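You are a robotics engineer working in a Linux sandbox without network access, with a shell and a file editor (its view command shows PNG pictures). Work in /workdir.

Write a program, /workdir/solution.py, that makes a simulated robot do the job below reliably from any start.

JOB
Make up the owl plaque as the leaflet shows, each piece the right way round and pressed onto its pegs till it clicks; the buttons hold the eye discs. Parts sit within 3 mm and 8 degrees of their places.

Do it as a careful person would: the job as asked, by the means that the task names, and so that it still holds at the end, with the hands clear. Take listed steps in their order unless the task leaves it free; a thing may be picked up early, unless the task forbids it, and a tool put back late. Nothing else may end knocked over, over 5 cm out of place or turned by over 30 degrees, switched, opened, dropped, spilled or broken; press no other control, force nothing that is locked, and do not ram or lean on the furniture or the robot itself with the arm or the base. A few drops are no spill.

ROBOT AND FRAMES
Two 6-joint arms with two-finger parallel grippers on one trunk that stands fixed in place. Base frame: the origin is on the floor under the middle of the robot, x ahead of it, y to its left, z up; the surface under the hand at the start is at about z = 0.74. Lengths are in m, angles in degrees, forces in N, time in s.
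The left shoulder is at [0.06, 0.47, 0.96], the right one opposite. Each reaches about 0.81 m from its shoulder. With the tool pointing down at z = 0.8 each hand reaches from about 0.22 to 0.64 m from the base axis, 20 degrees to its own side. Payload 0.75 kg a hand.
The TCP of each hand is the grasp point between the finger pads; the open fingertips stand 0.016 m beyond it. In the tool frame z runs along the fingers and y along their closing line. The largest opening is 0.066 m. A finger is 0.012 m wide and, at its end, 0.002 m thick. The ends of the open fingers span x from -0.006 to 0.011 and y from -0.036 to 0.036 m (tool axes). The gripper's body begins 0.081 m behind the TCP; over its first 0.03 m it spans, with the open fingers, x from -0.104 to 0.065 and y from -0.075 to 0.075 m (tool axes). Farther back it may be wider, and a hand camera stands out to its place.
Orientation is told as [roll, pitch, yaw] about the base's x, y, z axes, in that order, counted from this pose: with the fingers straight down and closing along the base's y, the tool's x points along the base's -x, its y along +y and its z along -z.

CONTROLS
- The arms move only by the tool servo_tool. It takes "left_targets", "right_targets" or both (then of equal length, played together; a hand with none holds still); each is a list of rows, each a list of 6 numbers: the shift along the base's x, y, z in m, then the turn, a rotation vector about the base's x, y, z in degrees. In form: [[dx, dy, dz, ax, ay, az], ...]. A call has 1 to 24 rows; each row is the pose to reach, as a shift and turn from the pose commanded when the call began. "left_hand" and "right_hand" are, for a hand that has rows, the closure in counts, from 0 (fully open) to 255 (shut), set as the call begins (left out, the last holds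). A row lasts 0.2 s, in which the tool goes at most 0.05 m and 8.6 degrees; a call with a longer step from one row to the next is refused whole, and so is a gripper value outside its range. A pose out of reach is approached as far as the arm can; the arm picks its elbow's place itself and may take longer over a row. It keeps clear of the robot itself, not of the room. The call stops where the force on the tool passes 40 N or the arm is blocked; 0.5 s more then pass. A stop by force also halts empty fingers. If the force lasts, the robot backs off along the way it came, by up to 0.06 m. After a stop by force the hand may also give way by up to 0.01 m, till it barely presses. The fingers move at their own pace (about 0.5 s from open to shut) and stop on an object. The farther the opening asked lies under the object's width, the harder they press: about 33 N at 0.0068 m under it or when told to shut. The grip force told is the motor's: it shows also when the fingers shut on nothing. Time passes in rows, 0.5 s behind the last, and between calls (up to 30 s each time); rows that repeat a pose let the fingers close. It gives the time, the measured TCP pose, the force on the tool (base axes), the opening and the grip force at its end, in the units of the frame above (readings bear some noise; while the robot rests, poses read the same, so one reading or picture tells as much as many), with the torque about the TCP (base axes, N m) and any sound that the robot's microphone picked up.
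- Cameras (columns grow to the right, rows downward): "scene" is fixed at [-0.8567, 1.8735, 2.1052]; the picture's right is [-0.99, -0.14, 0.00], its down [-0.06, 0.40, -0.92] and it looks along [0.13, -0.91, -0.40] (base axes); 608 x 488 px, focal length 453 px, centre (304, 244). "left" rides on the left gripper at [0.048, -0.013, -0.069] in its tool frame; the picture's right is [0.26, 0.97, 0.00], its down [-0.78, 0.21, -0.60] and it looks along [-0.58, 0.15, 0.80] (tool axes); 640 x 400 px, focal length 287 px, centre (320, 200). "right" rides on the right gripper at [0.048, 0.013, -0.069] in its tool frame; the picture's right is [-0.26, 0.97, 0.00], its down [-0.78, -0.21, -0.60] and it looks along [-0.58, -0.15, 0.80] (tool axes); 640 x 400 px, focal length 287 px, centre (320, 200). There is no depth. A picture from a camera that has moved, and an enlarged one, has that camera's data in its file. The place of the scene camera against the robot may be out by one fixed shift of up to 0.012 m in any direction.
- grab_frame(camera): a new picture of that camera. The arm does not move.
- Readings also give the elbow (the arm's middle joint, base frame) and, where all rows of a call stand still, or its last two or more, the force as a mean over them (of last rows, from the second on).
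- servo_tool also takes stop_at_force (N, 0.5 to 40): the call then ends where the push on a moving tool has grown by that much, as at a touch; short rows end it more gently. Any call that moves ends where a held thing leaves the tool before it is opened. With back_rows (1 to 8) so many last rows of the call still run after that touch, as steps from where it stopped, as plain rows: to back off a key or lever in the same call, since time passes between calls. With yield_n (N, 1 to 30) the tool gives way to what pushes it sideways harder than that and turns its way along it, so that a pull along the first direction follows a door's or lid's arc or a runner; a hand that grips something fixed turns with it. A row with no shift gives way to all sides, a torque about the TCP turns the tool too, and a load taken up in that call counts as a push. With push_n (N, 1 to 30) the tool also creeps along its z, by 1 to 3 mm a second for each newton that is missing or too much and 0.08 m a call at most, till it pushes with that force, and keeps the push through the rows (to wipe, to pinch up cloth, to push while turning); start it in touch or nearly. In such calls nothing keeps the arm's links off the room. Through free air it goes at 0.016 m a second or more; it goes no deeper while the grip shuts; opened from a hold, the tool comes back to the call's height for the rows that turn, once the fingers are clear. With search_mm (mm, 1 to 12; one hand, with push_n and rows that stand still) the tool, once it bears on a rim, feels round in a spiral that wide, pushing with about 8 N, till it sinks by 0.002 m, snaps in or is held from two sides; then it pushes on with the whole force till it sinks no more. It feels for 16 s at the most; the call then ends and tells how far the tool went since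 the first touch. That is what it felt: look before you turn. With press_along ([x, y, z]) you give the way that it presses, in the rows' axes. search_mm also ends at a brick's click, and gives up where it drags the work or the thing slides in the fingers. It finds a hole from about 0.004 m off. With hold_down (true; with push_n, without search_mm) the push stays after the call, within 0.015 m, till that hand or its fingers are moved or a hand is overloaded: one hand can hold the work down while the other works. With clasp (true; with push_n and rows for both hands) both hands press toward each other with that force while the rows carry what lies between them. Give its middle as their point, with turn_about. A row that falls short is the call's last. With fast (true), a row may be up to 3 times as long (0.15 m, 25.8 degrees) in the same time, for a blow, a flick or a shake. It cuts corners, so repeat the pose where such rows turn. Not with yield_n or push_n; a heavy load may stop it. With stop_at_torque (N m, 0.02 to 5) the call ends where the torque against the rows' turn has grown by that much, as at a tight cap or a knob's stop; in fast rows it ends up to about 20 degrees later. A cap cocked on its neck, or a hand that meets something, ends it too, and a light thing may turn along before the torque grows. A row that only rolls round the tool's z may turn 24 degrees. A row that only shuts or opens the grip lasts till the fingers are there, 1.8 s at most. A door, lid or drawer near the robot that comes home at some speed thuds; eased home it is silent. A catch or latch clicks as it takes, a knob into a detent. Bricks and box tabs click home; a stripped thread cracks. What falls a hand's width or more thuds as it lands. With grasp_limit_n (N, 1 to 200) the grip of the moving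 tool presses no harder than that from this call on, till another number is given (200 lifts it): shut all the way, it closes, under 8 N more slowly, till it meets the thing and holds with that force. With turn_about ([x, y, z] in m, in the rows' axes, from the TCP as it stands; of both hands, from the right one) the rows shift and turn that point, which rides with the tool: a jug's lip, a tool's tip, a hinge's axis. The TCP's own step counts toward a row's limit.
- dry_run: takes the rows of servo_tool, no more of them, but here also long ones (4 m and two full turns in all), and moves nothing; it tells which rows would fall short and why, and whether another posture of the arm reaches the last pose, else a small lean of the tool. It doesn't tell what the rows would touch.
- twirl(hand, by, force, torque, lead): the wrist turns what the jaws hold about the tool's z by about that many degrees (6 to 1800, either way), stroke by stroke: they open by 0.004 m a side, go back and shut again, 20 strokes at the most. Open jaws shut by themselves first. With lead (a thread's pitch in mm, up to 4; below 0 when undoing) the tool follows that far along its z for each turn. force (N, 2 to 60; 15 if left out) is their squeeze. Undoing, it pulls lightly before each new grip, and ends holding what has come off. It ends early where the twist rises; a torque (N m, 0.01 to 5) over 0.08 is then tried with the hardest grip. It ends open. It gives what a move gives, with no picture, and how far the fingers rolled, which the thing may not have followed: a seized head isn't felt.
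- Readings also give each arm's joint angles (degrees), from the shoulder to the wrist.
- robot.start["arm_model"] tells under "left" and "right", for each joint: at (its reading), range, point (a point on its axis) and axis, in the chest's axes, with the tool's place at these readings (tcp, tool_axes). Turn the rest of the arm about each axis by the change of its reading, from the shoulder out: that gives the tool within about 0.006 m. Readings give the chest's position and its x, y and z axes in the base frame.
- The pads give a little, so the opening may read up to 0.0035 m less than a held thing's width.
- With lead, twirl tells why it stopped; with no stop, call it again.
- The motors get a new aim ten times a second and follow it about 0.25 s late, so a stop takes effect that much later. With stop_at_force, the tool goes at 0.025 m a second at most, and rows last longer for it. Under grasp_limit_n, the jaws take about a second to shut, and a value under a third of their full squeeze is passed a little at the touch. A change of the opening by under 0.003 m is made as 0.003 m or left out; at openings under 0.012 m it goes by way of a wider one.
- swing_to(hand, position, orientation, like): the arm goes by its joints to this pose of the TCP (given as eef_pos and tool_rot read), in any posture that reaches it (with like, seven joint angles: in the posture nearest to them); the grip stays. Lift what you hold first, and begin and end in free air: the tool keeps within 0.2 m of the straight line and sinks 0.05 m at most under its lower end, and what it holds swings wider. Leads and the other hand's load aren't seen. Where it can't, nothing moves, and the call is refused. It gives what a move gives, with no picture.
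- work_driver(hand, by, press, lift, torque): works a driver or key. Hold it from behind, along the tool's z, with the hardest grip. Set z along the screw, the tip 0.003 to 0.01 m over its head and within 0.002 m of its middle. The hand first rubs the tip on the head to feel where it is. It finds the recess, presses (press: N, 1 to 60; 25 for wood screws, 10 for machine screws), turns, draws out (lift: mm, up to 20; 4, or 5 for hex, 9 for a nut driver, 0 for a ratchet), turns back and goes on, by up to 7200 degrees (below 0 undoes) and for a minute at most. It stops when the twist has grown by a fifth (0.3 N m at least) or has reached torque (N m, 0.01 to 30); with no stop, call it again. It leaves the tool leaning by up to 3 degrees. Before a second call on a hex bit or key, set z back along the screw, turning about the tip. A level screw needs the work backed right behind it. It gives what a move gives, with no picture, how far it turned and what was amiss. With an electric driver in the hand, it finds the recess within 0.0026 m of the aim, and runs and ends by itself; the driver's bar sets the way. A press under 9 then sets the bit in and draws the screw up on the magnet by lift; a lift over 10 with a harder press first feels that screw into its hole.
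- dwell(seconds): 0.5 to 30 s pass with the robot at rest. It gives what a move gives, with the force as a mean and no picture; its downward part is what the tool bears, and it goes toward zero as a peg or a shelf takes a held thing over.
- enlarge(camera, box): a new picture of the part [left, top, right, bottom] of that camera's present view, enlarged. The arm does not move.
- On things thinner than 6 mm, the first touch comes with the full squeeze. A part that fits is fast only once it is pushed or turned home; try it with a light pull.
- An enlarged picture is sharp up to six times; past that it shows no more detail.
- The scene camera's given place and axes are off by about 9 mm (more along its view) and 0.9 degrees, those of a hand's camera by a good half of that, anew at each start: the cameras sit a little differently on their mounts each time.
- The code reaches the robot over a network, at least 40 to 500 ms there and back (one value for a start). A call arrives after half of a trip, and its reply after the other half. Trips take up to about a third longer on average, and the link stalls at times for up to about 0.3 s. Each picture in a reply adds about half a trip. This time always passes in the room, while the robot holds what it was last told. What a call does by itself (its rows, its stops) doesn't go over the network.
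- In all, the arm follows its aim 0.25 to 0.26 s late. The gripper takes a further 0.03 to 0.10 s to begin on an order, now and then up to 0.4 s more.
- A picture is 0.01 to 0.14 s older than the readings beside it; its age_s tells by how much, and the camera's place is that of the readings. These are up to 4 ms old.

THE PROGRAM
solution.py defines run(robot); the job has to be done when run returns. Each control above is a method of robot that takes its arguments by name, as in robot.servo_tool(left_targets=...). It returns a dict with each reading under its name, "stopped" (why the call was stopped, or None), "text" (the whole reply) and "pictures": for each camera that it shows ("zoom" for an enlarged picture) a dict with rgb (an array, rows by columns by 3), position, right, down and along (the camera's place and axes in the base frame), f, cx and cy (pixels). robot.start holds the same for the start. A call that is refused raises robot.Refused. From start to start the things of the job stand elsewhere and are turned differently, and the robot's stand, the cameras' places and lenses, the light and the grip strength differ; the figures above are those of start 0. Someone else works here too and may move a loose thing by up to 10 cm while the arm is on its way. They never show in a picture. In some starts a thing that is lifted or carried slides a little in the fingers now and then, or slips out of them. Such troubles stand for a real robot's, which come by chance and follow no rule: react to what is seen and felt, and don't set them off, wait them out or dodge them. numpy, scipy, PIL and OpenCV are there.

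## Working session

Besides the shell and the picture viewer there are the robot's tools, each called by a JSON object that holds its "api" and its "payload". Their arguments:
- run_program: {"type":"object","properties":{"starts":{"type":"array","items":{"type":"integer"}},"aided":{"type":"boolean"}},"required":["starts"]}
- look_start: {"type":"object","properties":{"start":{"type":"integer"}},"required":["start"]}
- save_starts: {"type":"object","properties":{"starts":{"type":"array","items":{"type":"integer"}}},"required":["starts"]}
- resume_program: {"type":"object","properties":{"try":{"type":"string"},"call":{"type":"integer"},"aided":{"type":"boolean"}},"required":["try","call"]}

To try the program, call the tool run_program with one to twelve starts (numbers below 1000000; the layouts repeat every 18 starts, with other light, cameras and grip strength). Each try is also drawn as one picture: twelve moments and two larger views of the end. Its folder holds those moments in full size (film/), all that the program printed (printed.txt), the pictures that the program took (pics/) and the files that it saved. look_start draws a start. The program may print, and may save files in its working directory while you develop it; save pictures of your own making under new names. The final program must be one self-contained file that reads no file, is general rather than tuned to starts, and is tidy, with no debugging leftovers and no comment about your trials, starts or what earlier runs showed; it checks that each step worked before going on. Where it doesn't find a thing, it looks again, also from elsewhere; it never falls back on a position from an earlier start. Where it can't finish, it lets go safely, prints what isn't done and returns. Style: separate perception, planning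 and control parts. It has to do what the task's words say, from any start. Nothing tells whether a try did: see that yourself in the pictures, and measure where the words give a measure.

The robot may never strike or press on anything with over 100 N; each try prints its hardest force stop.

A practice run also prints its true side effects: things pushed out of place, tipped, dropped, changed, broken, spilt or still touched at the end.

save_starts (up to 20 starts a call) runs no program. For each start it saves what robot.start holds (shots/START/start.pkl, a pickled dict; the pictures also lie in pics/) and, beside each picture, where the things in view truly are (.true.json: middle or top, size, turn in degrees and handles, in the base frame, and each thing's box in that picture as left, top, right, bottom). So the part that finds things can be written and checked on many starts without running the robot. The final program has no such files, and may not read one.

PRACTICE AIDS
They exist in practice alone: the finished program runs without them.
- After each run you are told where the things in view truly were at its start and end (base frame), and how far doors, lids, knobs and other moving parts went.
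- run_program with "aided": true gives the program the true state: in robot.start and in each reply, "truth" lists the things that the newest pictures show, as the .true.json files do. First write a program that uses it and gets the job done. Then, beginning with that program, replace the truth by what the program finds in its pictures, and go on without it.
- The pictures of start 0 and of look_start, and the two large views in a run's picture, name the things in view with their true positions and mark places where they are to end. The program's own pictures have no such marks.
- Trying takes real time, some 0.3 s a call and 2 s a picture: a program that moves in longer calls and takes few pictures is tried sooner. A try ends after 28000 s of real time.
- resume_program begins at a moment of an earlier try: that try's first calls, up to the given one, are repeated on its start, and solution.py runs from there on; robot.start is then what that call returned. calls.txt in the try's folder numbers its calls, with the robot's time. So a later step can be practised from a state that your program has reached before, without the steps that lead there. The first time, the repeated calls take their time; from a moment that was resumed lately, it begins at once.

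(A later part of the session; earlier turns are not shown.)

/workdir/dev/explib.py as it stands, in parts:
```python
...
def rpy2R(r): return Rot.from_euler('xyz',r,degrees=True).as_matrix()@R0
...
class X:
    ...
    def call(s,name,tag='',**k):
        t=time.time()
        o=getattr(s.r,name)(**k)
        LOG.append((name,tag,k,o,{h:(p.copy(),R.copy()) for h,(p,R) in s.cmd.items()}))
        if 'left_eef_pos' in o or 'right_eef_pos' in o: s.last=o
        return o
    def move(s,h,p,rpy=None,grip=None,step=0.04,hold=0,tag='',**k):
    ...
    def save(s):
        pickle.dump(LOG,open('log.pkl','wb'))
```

{"api": "run_program", "payload": {"starts": [0]}}

```text
start 0: the program ran to its end; ended at 17 s after 21 calls; force stops 0; side effects: none; picture: runs/004_start0/film.png
truly, at the start (base frame, m): owl back board middle [0.296, 0.022, 0.753], turned -99.0 degrees; eye disc middle [0.454, 0.223, 0.745], turned -84.0 degrees; eye disc middle [0.427, -0.113, 0.745], turned 11.0 degrees; owl belly middle [0.337, 0.201, 0.745], turned -84.0 degrees; owl wing middle [0.443, 0.307, 0.745], turned -127.0 degrees; owl wing middle [0.34, -0.178, 0.745], turned 76.0 degrees; eye button middle [0.428, -0.336, 0.745], turned -80.0 degrees; eye button middle [0.326, -0.109, 0.745], turned 138.0 degrees; owl leaflet middle [0.622, 0.053, 0.873], turned -89.0 degrees
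truly, at the end (base frame, m): owl back board middle [0.296, 0.022, 0.753], turned -99.0 degrees; eye disc middle [0.454, 0.223, 0.745], turned -84.0 degrees; eye disc middle [0.427, -0.113, 0.745], turned 11.0 degrees; owl perch middle [0.246, -0.194, 0.745], turned -82.0 degrees; owl belly middle [0.337, 0.201, 0.745], turned -84.0 degrees; owl wing middle [0.443, 0.307, 0.745], turned -127.0 degrees; owl wing middle [0.34, -0.178, 0.745], turned 76.0 degrees; eye button middle [0.428, -0.336, 0.745], turned -80.0 degrees; eye button middle [0.326, -0.109, 0.745], turned 138.0 degrees; owl leaflet middle [0.622, 0.053, 0.873], turned -89.0 degrees; ribbon reel middle [0.338, 0.585, 0.749], turned -110.0 degrees
truly, parts that move: pink mailer right inner wall turns from 90 (shut) to 0 (open) degrees: 0 at the start, 0 to 0 on the way, 0 at the end; pink mailer right wall top turns from 90 (shut) to 0 (open) degrees: 0 at the start, 0 to 0 on the way, 0 at the end
 cmd [0.3  0.35 1.05] [0. 0. 0.] -> [0.3011, 0.3498, 1.0531] [-0.2, 0.2, 0.1] F [5.4, -2.7, 2.6] w 0.066 None []
 cmd [0.36 0.03 1.08] [  0. -25.  20.] -> [0.3603, 0.0309, 1.0798] [0.6, -24.8, 20.0] F [-6.2, -11.2, -6.6] w 0.066 None []
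 cmd [0.3  0.   1.05] [0. 0. 0.] -> [0.3015, 0.0028, 1.0383] [-1.1, 0.2, 0.2] F [7.8, 13.5, 4.9] w 0.066 None []
 cmd [0.24 0.04 1.  ] [ 0. 25.  0.] -> [0.2849, 0.0104, 1.0382] [0.2, 5.7, 0.2] F [-3.1, -4.1, -1.0] w 0.066 None []
[337.0588575   76.95651051]
 cmd [0.36 0.02 0.98] [ 0. 15.  0.] -> [0.3045, 0.0033, 1.0337] [-0.2, 4.5, -0.5] F [-3.3, -3.6, -0.3] w 0.066 None []
 cmd [ 0.28 -0.18  0.92] [ 0. 15.  0.] -> [0.2236, -0.1959, 0.9727] [-0.2, 4.7, -0.4] F [4.6, 6.0, 1.4] w 0.066 None []
 cmd [0.35 0.2  0.9 ] [ 0. 15.  0.] -> [0.3463, 0.2045, 0.9021] [0.0, 15.0, 0.1] F [-6.0, 4.8, -0.1] w 0.066 None []
```

```bash
cd /workdir/runs/004_start0 && python3 - <<'E'
import pickle
L=pickle.load(open('log.pkl','rb'))
for i,(n,tag,k,o,c) in enumerate(L):
    if n=='servo_tool' and i in (9,10,12): print(i,o['text'],'\n')
E
cd pics; ls *.png; python3 - <<'E'
from PIL import Image
import glob
fs=sorted(glob.glob('*zoom.png'))
im=Image.new('RGB',(1280,1200))
for i,n in enumerate(fs[:6]):
    a=Image.open(n).rotate(180)
    im.paste(a,((i%2)*640,(i//2)*400))
im.save('/tmp/v/a.png')
fs=[f for f in sorted(glob.glob('*.png')) if f>fs[5]]
im=Image.new('RGB',(1280,1600))
for i,n in enumerate(fs[:8]):
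    a=Image.open(n).rotate(180)
    im.paste(a,((i%2)*640,(i//2)*400))
im.save('/tmp/v/b.png')
E
```

```text
9 clock: 8.0
left_eef_pos: [0.3002, 0.3501, 1.0524]
left_tool_rot: [-0.2, 0.3, 0.1]
left_contact_force: [4.4, -2.1, 2.2]
left_mean force: [3.98, -1.87, 1.97]
left_torque: [0.11, 0.14, 0.01]
left_gripper_width: 0.066
left_gripper_force: 0.1
left_joint angles: [26.3, -17.0, 0.0, 109.3, 0.3, 87.9, 26.3]
left_elbow: [0.0329, 0.4831, 1.2641]
right_eef_pos: [0.3015, 0.0028, 1.0383]
right_tool_rot: [-1.1, 0.2, 0.2]
right_contact_force: [7.8, 13.5, 4.9]
right_mean force: [5.8, 11.28, 2.72]
right_torque: [-0.21, 0.03, -0.03]
right_gripper_width: 0.066
right_gripper_force: 0.0
right_joint angles: [63.1, 45.6, 0.0, 22.8, -0.3, 112.7, 62.7]
right_elbow: [0.1763, -0.2421, 1.1269]
right joints allow a turn about the tool's z of: [110.0, -230.0]
chest position: [0.0001, 0.0001, 0.96]
chest axes: [[1.0, 0.0, 0.0], [0.0, 1.0, 0.0], [0.0, 0.0, 1.0]] 

10 clock: 9.1
left_eef_pos: [0.3001, 0.3502, 1.0523]
left_tool_rot: [-0.2, 0.3, 0.1]
left_contact_force: [3.7, -1.4, 1.9]
left_torque: [0.07, 0.1, 0.03]
left_gripper_width: 0.066
left_gripper_force: 0.0
left_joint angles: [26.3, -17.0, 0.0, 109.3, 0.3, 87.9, 26.3]
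left_elbow: [0.0329, 0.4838, 1.2642]
right_eef_pos: [0.2849, 0.0104, 1.0382]
right_tool_rot: [0.2, 5.7, 0.2]
right_contact_force: [-3.1, -4.1, -1.0]
right_torque: [0.19, -0.18, -0.03]
right_gripper_width: 0.066
right_gripper_force: 0.1
right_joint angles: [63.0, 49.8, 0.0, 14.9, 5.9, 117.7, 65.3]
right_elbow: [0.1819, -0.2321, 1.108]
right hand out of reach, approached as far as the arm can: row 2 (row 2: the arm is stretched; short by 0.022 m and 6.0 degrees)
right joints allow a turn about the tool's z of: [110.0, -240.0]
chest position: [0.0001, 0.0001, 0.96]
chest axes: [[1.0, 0.0, 0.0], [0.0, 1.0, 0.0], [0.0, 0.0, 1.0]] 

12 clock: 10.3
left_eef_pos: [0.3001, 0.3502, 1.0523]
left_tool_rot: [-0.2, 0.3, 0.1]
left_contact_force: [4.1, -1.2, 1.4]
left_torque: [0.09, 0.13, 0.0]
left_gripper_width: 0.066
left_gripper_force: 0.1
left_joint angles: [26.3, -17.0, 0.0, 109.3, 0.3, 87.9, 26.3]
left_elbow: [0.0319, 0.484, 1.2641]
right_eef_pos: [0.3045, 0.0033, 1.0337]
right_tool_rot: [-0.2, 4.5, -0.5]
right_contact_force: [-3.3, -3.6, -0.3]
right_torque: [-0.13, 0.16, 0.03]
right_gripper_width: 0.066
right_gripper_force: 0.2
right_joint angles: [61.2, 50.7, 0.0, 13.9, 4.5, 117.7, 63.7]
right_elbow: [0.1899, -0.234, 1.1042]
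right hand out of reach, approached as far as the arm can: row 1 (row 1: the arm is stretched; short by 0.011 m and 1.0 degrees)
right joints allow a turn about the tool's z of: [110.0, -230.0]
chest position: [0.0001, 0.0001, 0.96]
chest axes: [[1.0, 0.0, 0.0], [0.0, 1.0, 0.0], [0.0, 0.0, 1.0]] 

000_left.png
000_right.png
000_scene.png
003_right.png
004_zoom.png
005_zoom.png
006_zoom.png
007_zoom.png
009_zoom.png
010_zoom.png
013_right.png
016_right.png
017_zoom.png
019_right.png
020_zoom.png
023_left.png
024_zoom.png
```

View /tmp/v/a.png

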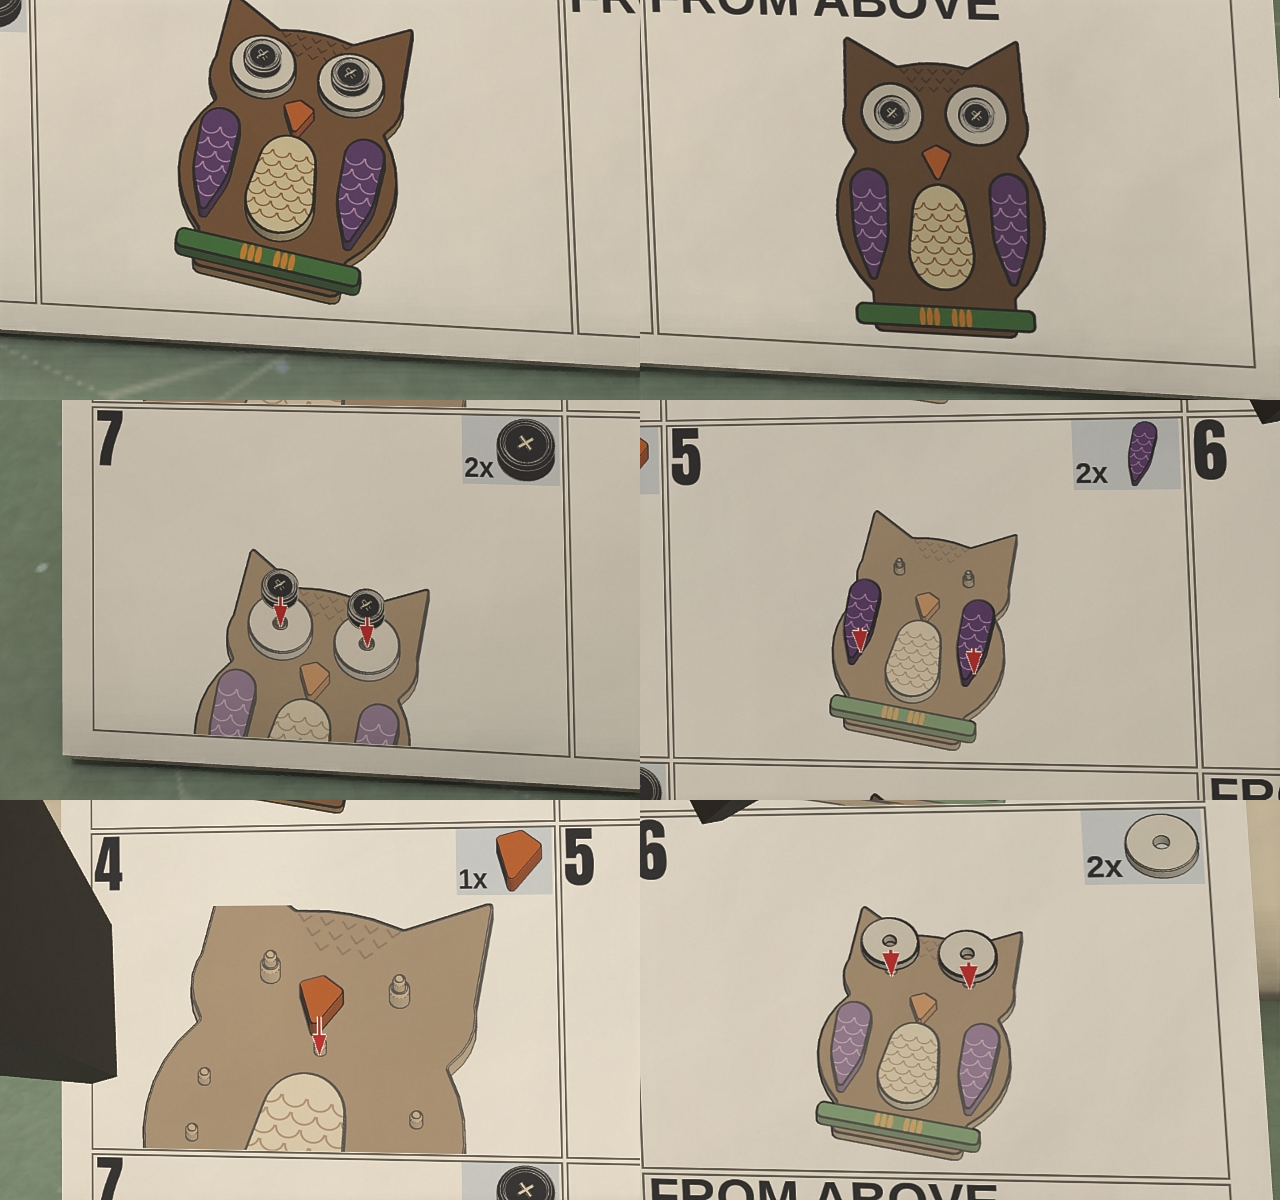

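View /tmp/v/b.png

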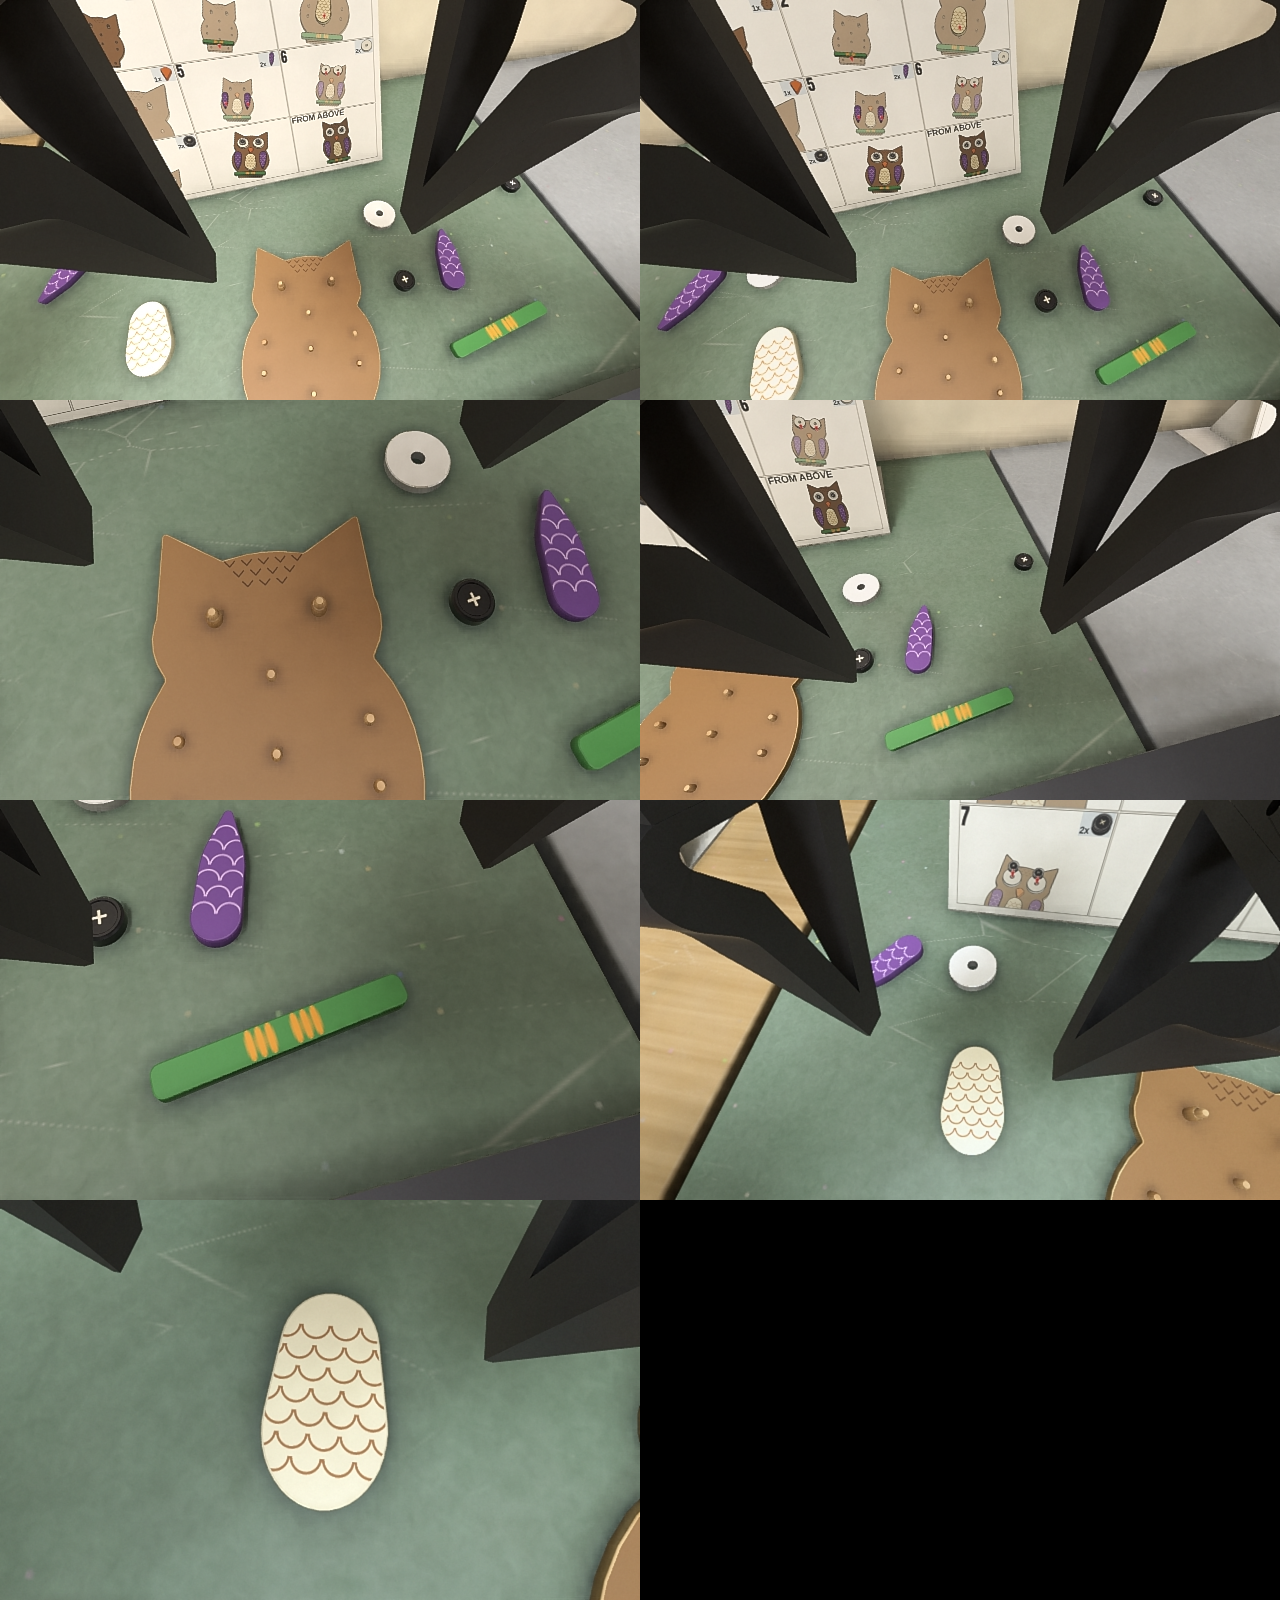

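```bash
cd /workdir && cat > dev/kin.py <<'E'
class Kin:
    """Six turning joints with a spherical wrist, from the robot's own arm model."""
    USED=[0,1,3,4,5,6]
    def __init__(s,start,side):
        m=start['arm_model'][side]
        C=np.array(start['chest axes'],float).T; c=np.array(start['chest position'],float)
        s.q0=np.radians(np.array(m['at'])[s.USED]); s.lim=np.radians(np.array(m['range'])[s.USED])
        s.pt=np.array(m['point'])[s.USED]@C.T+c
        a=np.array(m['axis'])[s.USED]@C.T; s.ax=a/np.linalg.norm(a,axis=1)[:,None]
        s.p0=C@np.array(m['tcp'])+c
        s.R0=Rot.from_matrix(C@np.array(m['tool_axes']).T).as_matrix()
    def chain(s,q):
        R=np.eye(3); t=np.zeros(3); ax=[];pt=[]
        for i in range(6):
            ax.append(R@s.ax[i]); pt.append(R@s.pt[i]+t)
            Ri=Rot.from_rotvec(s.ax[i]*(q[i]-s.q0[i])).as_matrix()
            t=t+R@(s.pt[i]-Ri@s.pt[i]); R=R@Ri
        return R@s.p0+t,R@s.R0,np.array(ax),np.array(pt)
    def fk(s,q): return s.chain(q)[:2]
    def jac(s,q):
        p,R,ax,pt=s.chain(q)
        return np.vstack([np.cross(ax,p-pt).T,ax.T])
    def ik(s,p,R,q):
        q=np.array(q,float)
        for _ in range(60):
            pc,Rc,ax,pt=s.chain(q)
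            e=np.r_[p-pc,0.2*Rot.from_matrix(R@Rc.T).as_rotvec()]
            if np.linalg.norm(e)<1e-6: break
            J=np.vstack([np.cross(ax,pc-pt).T,0.2*ax.T])
            d=np.linalg.solve(J.T@J+1e-6*np.eye(6),J.T@e)
            q+=d*min(1,0.3/np.abs(d).max())
        return q,np.linalg.norm(e)
E
python3 - <<'E'
exec(open('dev/explib.py').read()); exec(open('dev/kin.py').read())
np.set_printoptions(precision=4,suppress=True,linewidth=150)
st=pickle.load(open('shots/0/start.pkl','rb'))
for side in ('left','right'):
    K=Kin(st,side)
    p,R,ax,pt=K.chain(np.zeros(6)); print(side,'zero pose\n',p,'\n',R,'\n',ax,'\n',pt)
for run in ('003_start0','004_start0'):
  L=pickle.load(open(f'runs/{run}/log.pkl','rb'))
  for n,tag,k,o,c in L:
    if n!='servo_tool': continue
    h='left' if 'left_targets' in k else 'right'
    K=Kin(st,h); q=np.radians(np.array(o[h+'_joint angles'])[K.USED])
    p,R=K.fk(q); Rm=rpy2R(o[h+'_tool_rot'])
    qm,_=K.ik(np.array(o[h+'_eef_pos']),Rm,q); qc,e=K.ik(*c[h],q)
    print(h,'fk err mm',(p-o[h+'_eef_pos'])*1000,'q',np.degrees(q).round(1),'q-qc',np.degrees(qm-qc).round(2),round(e,4))
E
```

```text
left zero pose
 [0.1195 0.4702 1.7597] 
 [[ 1.      0.0004 -0.0008]
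 [-0.0004  1.     -0.0001]
 [ 0.0008  0.0001  1.    ]] 
 [[ 0.      0.     -1.    ]
 [-0.0004  1.      0.    ]
 [-0.0004  1.      0.    ]
 [-0.0001  0.     -1.    ]
 [-0.0004  1.      0.    ]
 [-0.      0.0001 -1.    ]] 
 [[0.0599 0.4701 0.912 ]
 [0.0599 0.4701 0.96  ]
 [0.1195 0.4702 1.26  ]
 [0.1195 0.4701 1.4599]
 [0.1195 0.4701 1.56  ]
 [0.1195 0.4702 1.6647]]
right zero pose
 [ 0.1198 -0.4698  1.7597] 
 [[ 1.     -0.001  -0.0008]
 [ 0.001   1.      0.0001]
 [ 0.0008 -0.0001  1.    ]] 
 [[ 0.      0.      1.    ]
 [-0.0004  1.      0.    ]
 [-0.0004  1.      0.    ]
 [ 0.0001  0.      1.    ]
 [-0.0003  1.     -0.    ]
 [ 0.      0.0001  1.    ]] 
 [[ 0.0603 -0.4699  0.9119]
 [ 0.0603 -0.4699  0.96  ]
 [ 0.1198 -0.4698  1.26  ]
 [ 0.1198 -0.4698  1.4599]
 [ 0.1198 -0.4699  1.56  ]
 [ 0.1199 -0.4698  1.6647]]
left fk err mm [-0.1335  0.609   0.2093] q [ 35.  -10.8 113.    0.3  78.   35. ] q-qc [-0.25  0.22 -0.71  0.26  0.68 -0.2 ] 0.0
right fk err mm [ 0.7406 -0.1833  0.2477] q [ 64.7  42.7  23.5 -16.8  95.2  40.1] q-qc [-0.13  1.27 -2.39  0.6   1.07 -0.67] 0.0
right fk err mm [0.5844 0.2105 0.4395] q [ 68.4  39.2  46.6 -51.8  74.3  73.3] q-qc [-0.1  -0.68  0.88  0.18 -0.86 -0.3 ] 0.0
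right fk err mm [ 0.1442  0.1244 -0.6152] q [ 71.3  39.2  61.9 -77.4  69.1  94. ] q-qc [-0.21  1.27  0.51 -0.2  -0.85 -0.48] 0.0
right fk err mm [0.3246 0.4721 0.2909] q [ 65.2  45.8  32.4 -18.1  92.5  62.4] q-qc [ 0.11 -0.54  1.07 -0.12 -0.9  -0.12] 0.0
right fk err mm [-0.028  -0.0427 -0.2122] q [ 65.9  42.1  60.1 -14.5  73.5  69.3] q-qc [-0.07  1.18  0.48 -0.3  -0.3   0.02] 0.0
left fk err mm [-0.0205  0.1557  0.0549] q [ 26.3 -16.8 109.    0.3  88.   26.3] q-qc [-0.27  0.24 -0.8   0.27  0.66 -0.17] 0.0
right fk err mm [0.0835 0.5703 0.5769] q [ 64.7  41.9  24.9 -16.7  94.4  40.4] q-qc [-0.2  -0.03  0.04  0.65 -0.3  -0.13] 0.0
right fk err mm [-0.1726  0.5798 -0.2048] q [ 63.1  45.6  22.8  -0.3 112.7  62.7] q-qc [ 0.11  1.77 -0.96 -0.35  0.26 -0.22] 0.0
right fk err mm [-0.2891  0.2903 -0.5594] q [ 63.   49.8  14.9   5.9 117.7  65.3] q-qc [  0.38  -6.37   0.4  -18.9   -1.36  -7.26] 0.0145
right fk err mm [ 0.1109  0.3022 -0.1743] q [ 61.2  50.7  13.9   4.5 117.7  63.7] q-qc [ 6.9  -8.27  1.88 -8.14  0.38  4.86] 0.0389
right fk err mm [ 0.4754 -0.0133 -0.0988] q [ 56.7  -3.2 110.9   4.   75.1  55.9] q-qc [  9.91 -16.16   8.97  -7.26  -0.71  12.97] 0.0
left fk err mm [0.2821 0.2819 0.01  ] q [38.1 19.9 95.1  9.5 77.1 35.1] q-qc [-0.17 -1.15  1.39 -0.01 -0.22 -0.11] 0.0
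```

```bash
cd /workdir && cat > dev/e3.py <<'E'
def proj(pic,P):
    d=np.array(P)-pic['position']; z=d@pic['along']
    return np.stack([pic['cx']+pic['f']*(d@pic['right'])/z,pic['cy']+pic['f']*(d@pic['down'])/z],-1)
def run(robot):
    x=X(robot)
    B=np.array([0.38,0.012,0.748])
    K={h:Kin(robot.start,h) for h in('left','right')}
    def view(h,p,rpy,zoom=None):
        q=np.radians(np.array(x.last[h+'_joint angles'])[Kin.USED])
        q,e=K[h].ik(np.array(p),rpy2R(rpy),q)
        if e>1e-4 or np.degrees(q[2])<20 or np.degrees(q[4])>120: print('skip',p,rpy,e,np.degrees(q).round()); return
        x.move(h,p,rpy,hold=2,tag='view')
        o=x.call('grab_frame','view',camera=h)
        if zoom:
            uv=proj(o['pictures'][h],[B+np.array([a,b,0]) for a in(-.12,.12) for b in(-.08,.08)])
            b=[max(0,uv[:,0].min()-15),max(0,uv[:,1].min()-15),min(640,uv[:,0].max()+15),min(400,uv[:,1].max()+15)]
            x.call('enlarge','view',camera=h,box=[int(v) for v in b])
    for h,sg in(('right',-1),('left',1)):
        o='left' if h=='right' else 'right'
        x.move(o,[0.30,-sg*0.35,1.0],[0,0,0])
        view(h,[0.30,sg*0.02,0.95],[0,0,sg*-10],1)
        view(h,[0.30,sg*0.02,0.88],[0,0,sg*-10],1)
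        view(h,[0.32,sg*0.10,0.92],[0,0,sg*-50],1)
        view(h,[0.38,sg*0.08,0.90],[0,0,sg*-90],1)
        view(h,[0.36,sg*0.04,0.85],[0,-15,sg*-60])
        view(h,[0.36,sg*0.04,0.82],[0,0,sg*-60])
        view(h,[0.34,sg*0.0,0.82],[0,0,0])
        view(h,[0.34,sg*-0.02,0.85],[0,0,sg*45])
        view(h,[0.36,sg*-0.03,0.85],[0,15,sg*100])
        view(h,[0.40,sg*-0.03,0.85],[0,25,sg*140])
        view(h,[0.34,sg*0.0,0.88],[0,0,sg*60])
        view(h,[0.30,sg*0.0,0.84],[0,0,0])
    x.move('left',[0.30,0.35,1.0],[0,0,0])
    h='right'
    P=np.array([0.34,0.0,0.83])
    x.move(h,P+[0,0,0.06],[0,0,0]); x.move(h,P,[0,0,0],hold=2,tag='s0')
    x.call('grab_frame','step',camera=h)
    for ax in (2,0,1):
        for d in [2]*8+[-2]*12+[2]*4:
            P=P.copy(); P[ax]+=d/1000
            x.move(h,P,tag=f'step{ax}')
            if ax!=1 and round(P[ax]*1000)%4==2: x.call('grab_frame','step',camera=h)
    for i in range(3):
        o=x.call('dwell',seconds=2); print(o['right_eef_pos'],o['right_tool_rot'])
    for g in (0,60,128,190,255):
        x.move(h,P,grip=g,hold=3,tag=f'grip{g}'); x.call('grab_frame','grip',camera=h)
    x.save()
E
cat dev/explib.py dev/kin.py dev/e3.py > solution.py
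```

```text
(no output)
```

{"api": "run_program", "payload": {"starts": [3]}}

```text
start 3: the program ran to its end; ended at 146 s after 171 calls; force stops 0; side effects: none; picture: runs/005_start3/film.png
truly, at the start (base frame, m): owl back board middle [0.38, 0.012, 0.753], turned -90.0 degrees; eye disc middle [0.347, 0.258, 0.745], turned -118.0 degrees; eye disc middle [0.292, -0.271, 0.745], turned 53.0 degrees; owl perch middle [0.375, -0.178, 0.745], turned 29.0 degrees; owl belly middle [0.377, 0.163, 0.745], turned -141.0 degrees; owl beak middle [0.505, 0.134, 0.745], turned -177.0 degrees; owl wing middle [0.456, 0.287, 0.745], turned 118.0 degrees; owl wing middle [0.504, -0.301, 0.745], turned 28.0 degrees; eye button middle [0.538, -0.136, 0.745], turned -1.0 degrees; eye button middle [0.531, -0.032, 0.745], turned -179.0 degrees
truly, at the end (base frame, m): owl back board middle [0.38, 0.012, 0.753], turned -90.0 degrees; eye disc middle [0.347, 0.258, 0.745], turned -118.0 degrees; eye disc middle [0.292, -0.271, 0.745], turned 53.0 degrees; owl perch middle [0.375, -0.178, 0.745], turned 29.0 degrees; owl belly middle [0.377, 0.163, 0.745], turned -141.0 degrees; owl beak middle [0.505, 0.134, 0.745], turned -177.0 degrees; owl wing middle [0.456, 0.287, 0.745], turned 118.0 degrees; owl wing middle [0.504, -0.301, 0.745], turned 28.0 degrees; eye button middle [0.538, -0.136, 0.745], turned -1.0 degrees; eye button middle [0.531, -0.032, 0.745], turned -179.0 degrees; bead box middle [0.238, 0.535, 0.749], turned -82.0 degrees; owl leaflet middle [0.682, 0.02, 0.873], turned -90.0 degrees; ribbon reel middle [0.388, 0.585, 0.749], turned -110.0 degrees; pink mailer right inner wall middle [0.266, 0.626, 0.741], turned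 to 0.0 degrees (shut 90.0, open 0.0); pink mailer right wall top middle [0.266, 0.66, 0.741], turned to 0.0 degrees (shut 90.0, open 0.0); pink mailer right outer wall middle [0.266, 0.695, 0.741], turned to -0.0 degrees (shut 90.0, open 0.0)
truly, parts that move: pink mailer right inner wall turns from 90 (shut) to 0 (open) degrees: 0 at the start, 0 to 0 on the way, 0 at the end; pink mailer right wall top turns from 90 (shut) to 0 (open) degrees: 0 at the start, 0 to 0 on the way, 0 at the end; pink mailer right outer wall turns from 90 (shut) to 0 (open) degrees: -0 at the start, -0 to -0 on the way, -0 at the end
1 cmd [0.34 0.01 0.83] [0. 0. 0.] -> [0.3194, 0.0048, 0.8226] [-8.8, -2.7, 20.7] F [5.3, 11.1, -0.7] w 0.066 None []
step1 cmd [0.34  0.008 0.83 ] [0. 0. 0.] -> [0.3177, 0.0013, 0.817] [-9.2, -2.2, 20.8] F [6.5, 14.2, -2.3] w 0.066 None []
step1 cmd [0.34  0.006 0.83 ] [0. 0. 0.] -> [0.3168, -0.0006, 0.8171] [-9.2, -2.2, 20.9] F [6.5, 14.3, -2.3] w 0.066 None []
step1 cmd [0.34  0.004 0.83 ] [0. 0. 0.] -> [0.3169, -0.0028, 0.8168] [-9.2, -2.2, 20.8] F [6.6, 13.9, -1.9] w 0.066 None []
step1 cmd [0.34  0.002 0.83 ] [0. 0. 0.] -> [0.3167, -0.0043, 0.8173] [-9.2, -2.2, 20.8] F [6.3, 13.9, -2.8] w 0.066 None []
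step1 cmd [0.34 0.   0.83] [0. 0. 0.] -> [0.3163, -0.0069, 0.8177] [-9.2, -2.2, 20.8] F [6.8, 13.1, -2.6] w 0.066 None []
step1 cmd [ 0.34  -0.002  0.83 ] [0. 0. 0.] -> [0.317, -0.0089, 0.8175] [-9.1, -2.2, 20.7] F [6.2, 13.4, -1.6] w 0.066 None []
step1 cmd [ 0.34  -0.004  0.83 ] [0. 0. 0.] -> [0.3167, -0.0097, 0.8181] [-9.1, -2.2, 20.7] F [5.8, 13.7, -2.5] w 0.066 None []
step1 cmd [ 0.34  -0.006  0.83 ] [0. 0. 0.] -> [0.3165, -0.0126, 0.8177] [-9.1, -2.2, 20.7] F [6.5, 14.4, -2.6] w 0.066 None []
step1 cmd [ 0.34  -0.008  0.83 ] [0. 0. 0.] -> [0.3162, -0.0136, 0.8176] [-9.1, -2.2, 20.7] F [6.2, 13.4, -2.6] w 0.066 None []
step1 cmd [ 0.34  -0.006  0.83 ] [0. 0. 0.] -> [0.3168, -0.0142, 0.8177] [-9.1, -2.2, 20.7] F [0.1, 0.8, -3.0] w 0.066 None []
step1 cmd [ 0.34  -0.004  0.83 ] [0. 0. 0.] -> [0.3177, -0.0123, 0.821] [-8.9, -2.4, 20.6] F [-2.1, -5.1, -2.8] w 0.066 None []
step1 cmd [ 0.34  -0.002  0.83 ] [0. 0. 0.] -> [0.319, -0.01, 0.8246] [-8.6, -2.7, 20.6] F [-3.8, -6.6, -1.1] w 0.066 None []
step1 cmd [0.34 0.   0.83] [0. 0. 0.] -> [0.3191, -0.0078, 0.8278] [-8.4, -2.9, 20.6] F [-4.4, -9.3, -0.4] w 0.066 None []
[0.3192, -0.0074, 0.8281] [-8.4, -3.0, 20.6]
[0.3194, -0.0071, 0.8282] [-8.4, -3.0, 20.6]
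[0.3195, -0.0069, 0.8284] [-8.4, -3.0, 20.6]
grip0 cmd [0.34 0.   0.83] [0. 0. 0.] -> [0.3195, -0.0068, 0.8284] [-8.4, -3.0, 20.6] F [-2.5, -5.4, 0.4] w 0.066 None []
grip60 cmd [0.34 0.   0.83] [0. 0. 0.] -> [0.3192, -0.007, 0.8289] [-8.5, -2.9, 20.6] F [-4.0, -9.2, -0.5] w 0.05 None []
grip128 cmd [0.34 0.   0.83] [0. 0. 0.] -> [0.319, -0.0072, 0.8293] [-8.6, -2.8, 20.6] F [-3.9, -9.2, -0.8] w 0.033 None []
grip190 cmd [0.34 0.   0.83] [0. 0. 0.] -> [0.3196, -0.0061, 0.8291] [-8.5, -3.2, 20.7] F [-1.5, -2.8, 1.1] w 0.017 None []
grip255 cmd [0.34 0.   0.83] [0. 0. 0.] -> [0.3196, -0.0061, 0.829] [-8.5, -3.2, 20.7] F [-1.4, -3.0, 0.6] w 0.0 None []
```

```bash
cd /workdir; ls runs
```

```text
002_start1
003_start0
004_start0
005_start3
```

```bash
cd /workdir/runs/005_start3 && head -32 printed.txt | cut -c1-170 && python3 - <<'E'
import pickle
L=pickle.load(open('log.pkl','rb'))
for i,(n,tag,k,o,c) in enumerate(L):
    if n=='servo_tool':
        for l in o['text'].split('\n'):
            if 'hand' in l: print(i,l)
from PIL import Image
ims=[(i,list(o['pictures'].values())[0]['rgb']) for i,(n,tag,k,o,c) in enumerate(L) if o['pictures'] and tag in('view',)][:16]
ims=ims[:12]+[(i,list(o['pictures'].values())[0]['rgb']) for i,(n,tag,k,o,c) in enumerate(L) if o['pictures'] and tag in('grip',)][2:]
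im=Image.new('RGB',(1920,2000))
for j,(i,a) in enumerate(ims): im.paste(Image.fromarray(a),((j%3)*640,(j//3)*400))
im.save('/tmp/v/a.png'); print([i for i,a in ims])
E
```

```text
 cmd [0.3  0.35 1.  ] [0. 0. 0.] -> [0.301, 0.35, 1.0035] [-0.1, 0.4, -0.1] F [5.3, -2.1, 2.3] w 0.066 None []
view cmd [ 0.3  -0.02  0.95] [ 0.  0. 10.] -> [0.299, -0.0246, 0.9488] [-0.1, 0.5, 9.5] F [-4.7, -8.8, -0.5] w 0.066 None []
view cmd [ 0.3  -0.02  0.88] [ 0.  0. 10.] -> [0.2998, -0.0223, 0.8849] [0.6, -0.3, 9.7] F [0.4, 2.2, 2.7] w 0.066 None []
view cmd [ 0.32 -0.1   0.92] [ 0.  0. 50.] -> [0.3189, -0.1007, 0.914] [1.0, 1.0, 49.8] F [7.1, 7.5, -1.9] w 0.066 None []
view cmd [ 0.38 -0.08  0.9 ] [ 0.  0. 90.] -> [0.3764, -0.0827, 0.9003] [1.6, 0.4, 89.9] F [-4.2, -4.9, -1.0] w 0.066 None []
view cmd [ 0.36 -0.04  0.85] [  0. -15.  60.] -> [0.3574, -0.0463, 0.8392] [1.4, -13.1, 60.0] F [6.8, 9.3, -2.8] w 0.066 None []
view cmd [ 0.36 -0.04  0.82] [ 0.  0. 60.] -> [0.3582, -0.0452, 0.8204] [0.9, 0.5, 59.9] F [-6.3, -9.6, 0.5] w 0.066 None []
view cmd [ 0.34 -0.    0.82] [0. 0. 0.] -> [0.338, -0.0056, 0.8201] [0.4, 0.2, 0.1] F [-6.9, -10.0, 1.1] w 0.066 None []
view cmd [0.34 0.02 0.85] [  0.   0. -45.] -> [0.338, 0.0152, 0.848] [0.0, -0.9, -45.1] F [-7.1, -11.8, -0.6] w 0.066 None []
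view cmd [0.36 0.03 0.85] [   0.   15. -100.] -> [0.3554, 0.026, 0.8358] [0.1, 12.2, -99.7] F [7.6, 12.5, -2.7] w 0.066 None []
view cmd [0.4  0.03 0.85] [   0.   25. -140.] -> [0.3763, 0.0253, 0.836] [1.1, 16.8, -117.9] F [7.5, 11.9, -2.7] w 0.066 None []
view cmd [ 0.34 -0.    0.88] [  0.   0. -60.] -> [0.3195, -0.0049, 0.8793] [-8.9, -4.2, -39.4] F [-6.7, -13.9, -1.0] w 0.066 None []
view cmd [ 0.3  -0.    0.84] [0. 0. 0.] -> [0.2795, -0.0068, 0.8295] [-9.3, -2.5, 20.7] F [4.5, 11.9, -2.4] w 0.066 None []
 cmd [ 0.3  -0.35  1.  ] [0. 0. 0.] -> [0.2837, -0.3511, 1.0059] [-7.8, -3.5, 20.7] F [4.5, 3.1, 0.1] w 0.066 None []
view cmd [0.3  0.02 0.95] [  0.   0. -10.] -> [0.2992, 0.0231, 0.9478] [0.0, 0.0, -10.0] F [-5.7, 9.9, -2.0] w 0.066 None []
view cmd [0.3  0.02 0.88] [  0.   0. -10.] -> [0.2996, 0.0223, 0.8811] [-0.3, -0.2, -9.9] F [0.6, -1.4, 3.5] w 0.066 None []
view cmd [0.32 0.1  0.92] [  0.   0. -50.] -> [0.3195, 0.0992, 0.9128] [-0.7, 1.1, -49.9] F [5.5, -8.0, -1.4] w 0.066 None []
view cmd [0.38 0.08 0.9 ] [  0.   0. -90.] -> [0.3767, 0.0826, 0.8995] [-1.6, 0.3, -89.7] F [-6.7, 6.4, -1.2] w 0.066 None []
view cmd [0.36 0.04 0.85] [  0. -15. -60.] -> [0.3597, 0.0447, 0.8381] [-1.1, -13.3, -60.1] F [7.1, -8.5, -2.2] w 0.066 None []
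view cmd [0.36 0.04 0.82] [  0.   0. -60.] -> [0.3589, 0.0449, 0.8198] [-1.2, 0.3, -59.9] F [-5.1, 8.4, 0.5] w 0.066 None []
view cmd [0.34 0.   0.82] [0. 0. 0.] -> [0.3394, 0.0053, 0.819] [0.3, 0.1, -0.1] F [-6.2, 10.6, 1.1] w 0.066 None []
view cmd [ 0.34 -0.02  0.85] [ 0.  0. 45.] -> [0.339, -0.0161, 0.8485] [0.4, -0.9, 45.0] F [-5.6, 10.1, 0.1] w 0.066 None []
view cmd [ 0.36 -0.03  0.85] [ -0.  15. 100.] -> [0.3551, -0.0261, 0.8339] [0.2, 11.9, 100.0] F [7.4, -12.0, -2.9] w 0.066 None []
view cmd [ 0.4  -0.03  0.85] [  0.  25. 140.] -> [0.3758, -0.0252, 0.8336] [-1.1, 16.9, 117.9] F [5.8, -8.6, -2.9] w 0.066 None []
view cmd [0.34 0.   0.88] [ 0.  0. 60.] -> [0.319, 0.0033, 0.8797] [8.9, -4.1, 39.4] F [-4.9, 11.7, -1.3] w 0.066 None []
view cmd [0.3  0.   0.84] [0. 0. 0.] -> [0.2788, 0.0069, 0.8265] [9.4, -2.4, -20.2] F [4.8, -12.3, -2.1] w 0.066 None []
 cmd [0.3  0.35 1.  ] [0. 0. 0.] -> [0.2822, 0.3502, 1.003] [8.1, -3.5, -20.6] F [4.5, -2.9, 1.5] w 0.066 None []
 cmd [0.34 0.   0.89] [0. 0. 0.] -> [0.3198, -0.0062, 0.8886] [-8.4, -3.1, 21.0] F [-5.7, -11.0, -0.7] w 0.066 None []
s0 cmd [0.34 0.   0.83] [0. 0. 0.] -> [0.3205, -0.0037, 0.8338] [-7.9, -3.4, 20.7] F [1.1, 1.9, 3.6] w 0.066 None []
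step2 cmd [0.34  0.    0.832] [0. 0. 0.] -> [0.3205, -0.0038, 0.8335] [-7.9, -3.4, 20.7] F [1.0, 0.5, 1.8] w 0.066 None []
step2 cmd [0.34  0.    0.834] [0. 0. 0.] -> [0.3202, -0.0042, 0.8334] [-8.0, -3.3, 20.7] F [-2.4, -1.3, 0.4] w 0.066 None []
step2 cmd [0.34  0.    0.836] [0. 0. 0.] -> [0.32, -0.0049, 0.8336] [-8.1, -3.2, 20.6] F [0.0, 0.6, -0.1] w 0.066 None []
23 right hand out of reach, approached as far as the arm can: row 4 (row 4: joint 6 at its end (1 is at the shoulder); short by 0.005 m and 9.0 degrees)
52 left hand out of reach, approached as far as the arm can: row 4 (row 4: joint 6 at its end (1 is at the shoulder); short by 0.006 m and 9.0 degrees)
[2, 3, 5, 6, 8, 9, 11, 12, 14, 16, 18, 20, 166, 168, 170]
```

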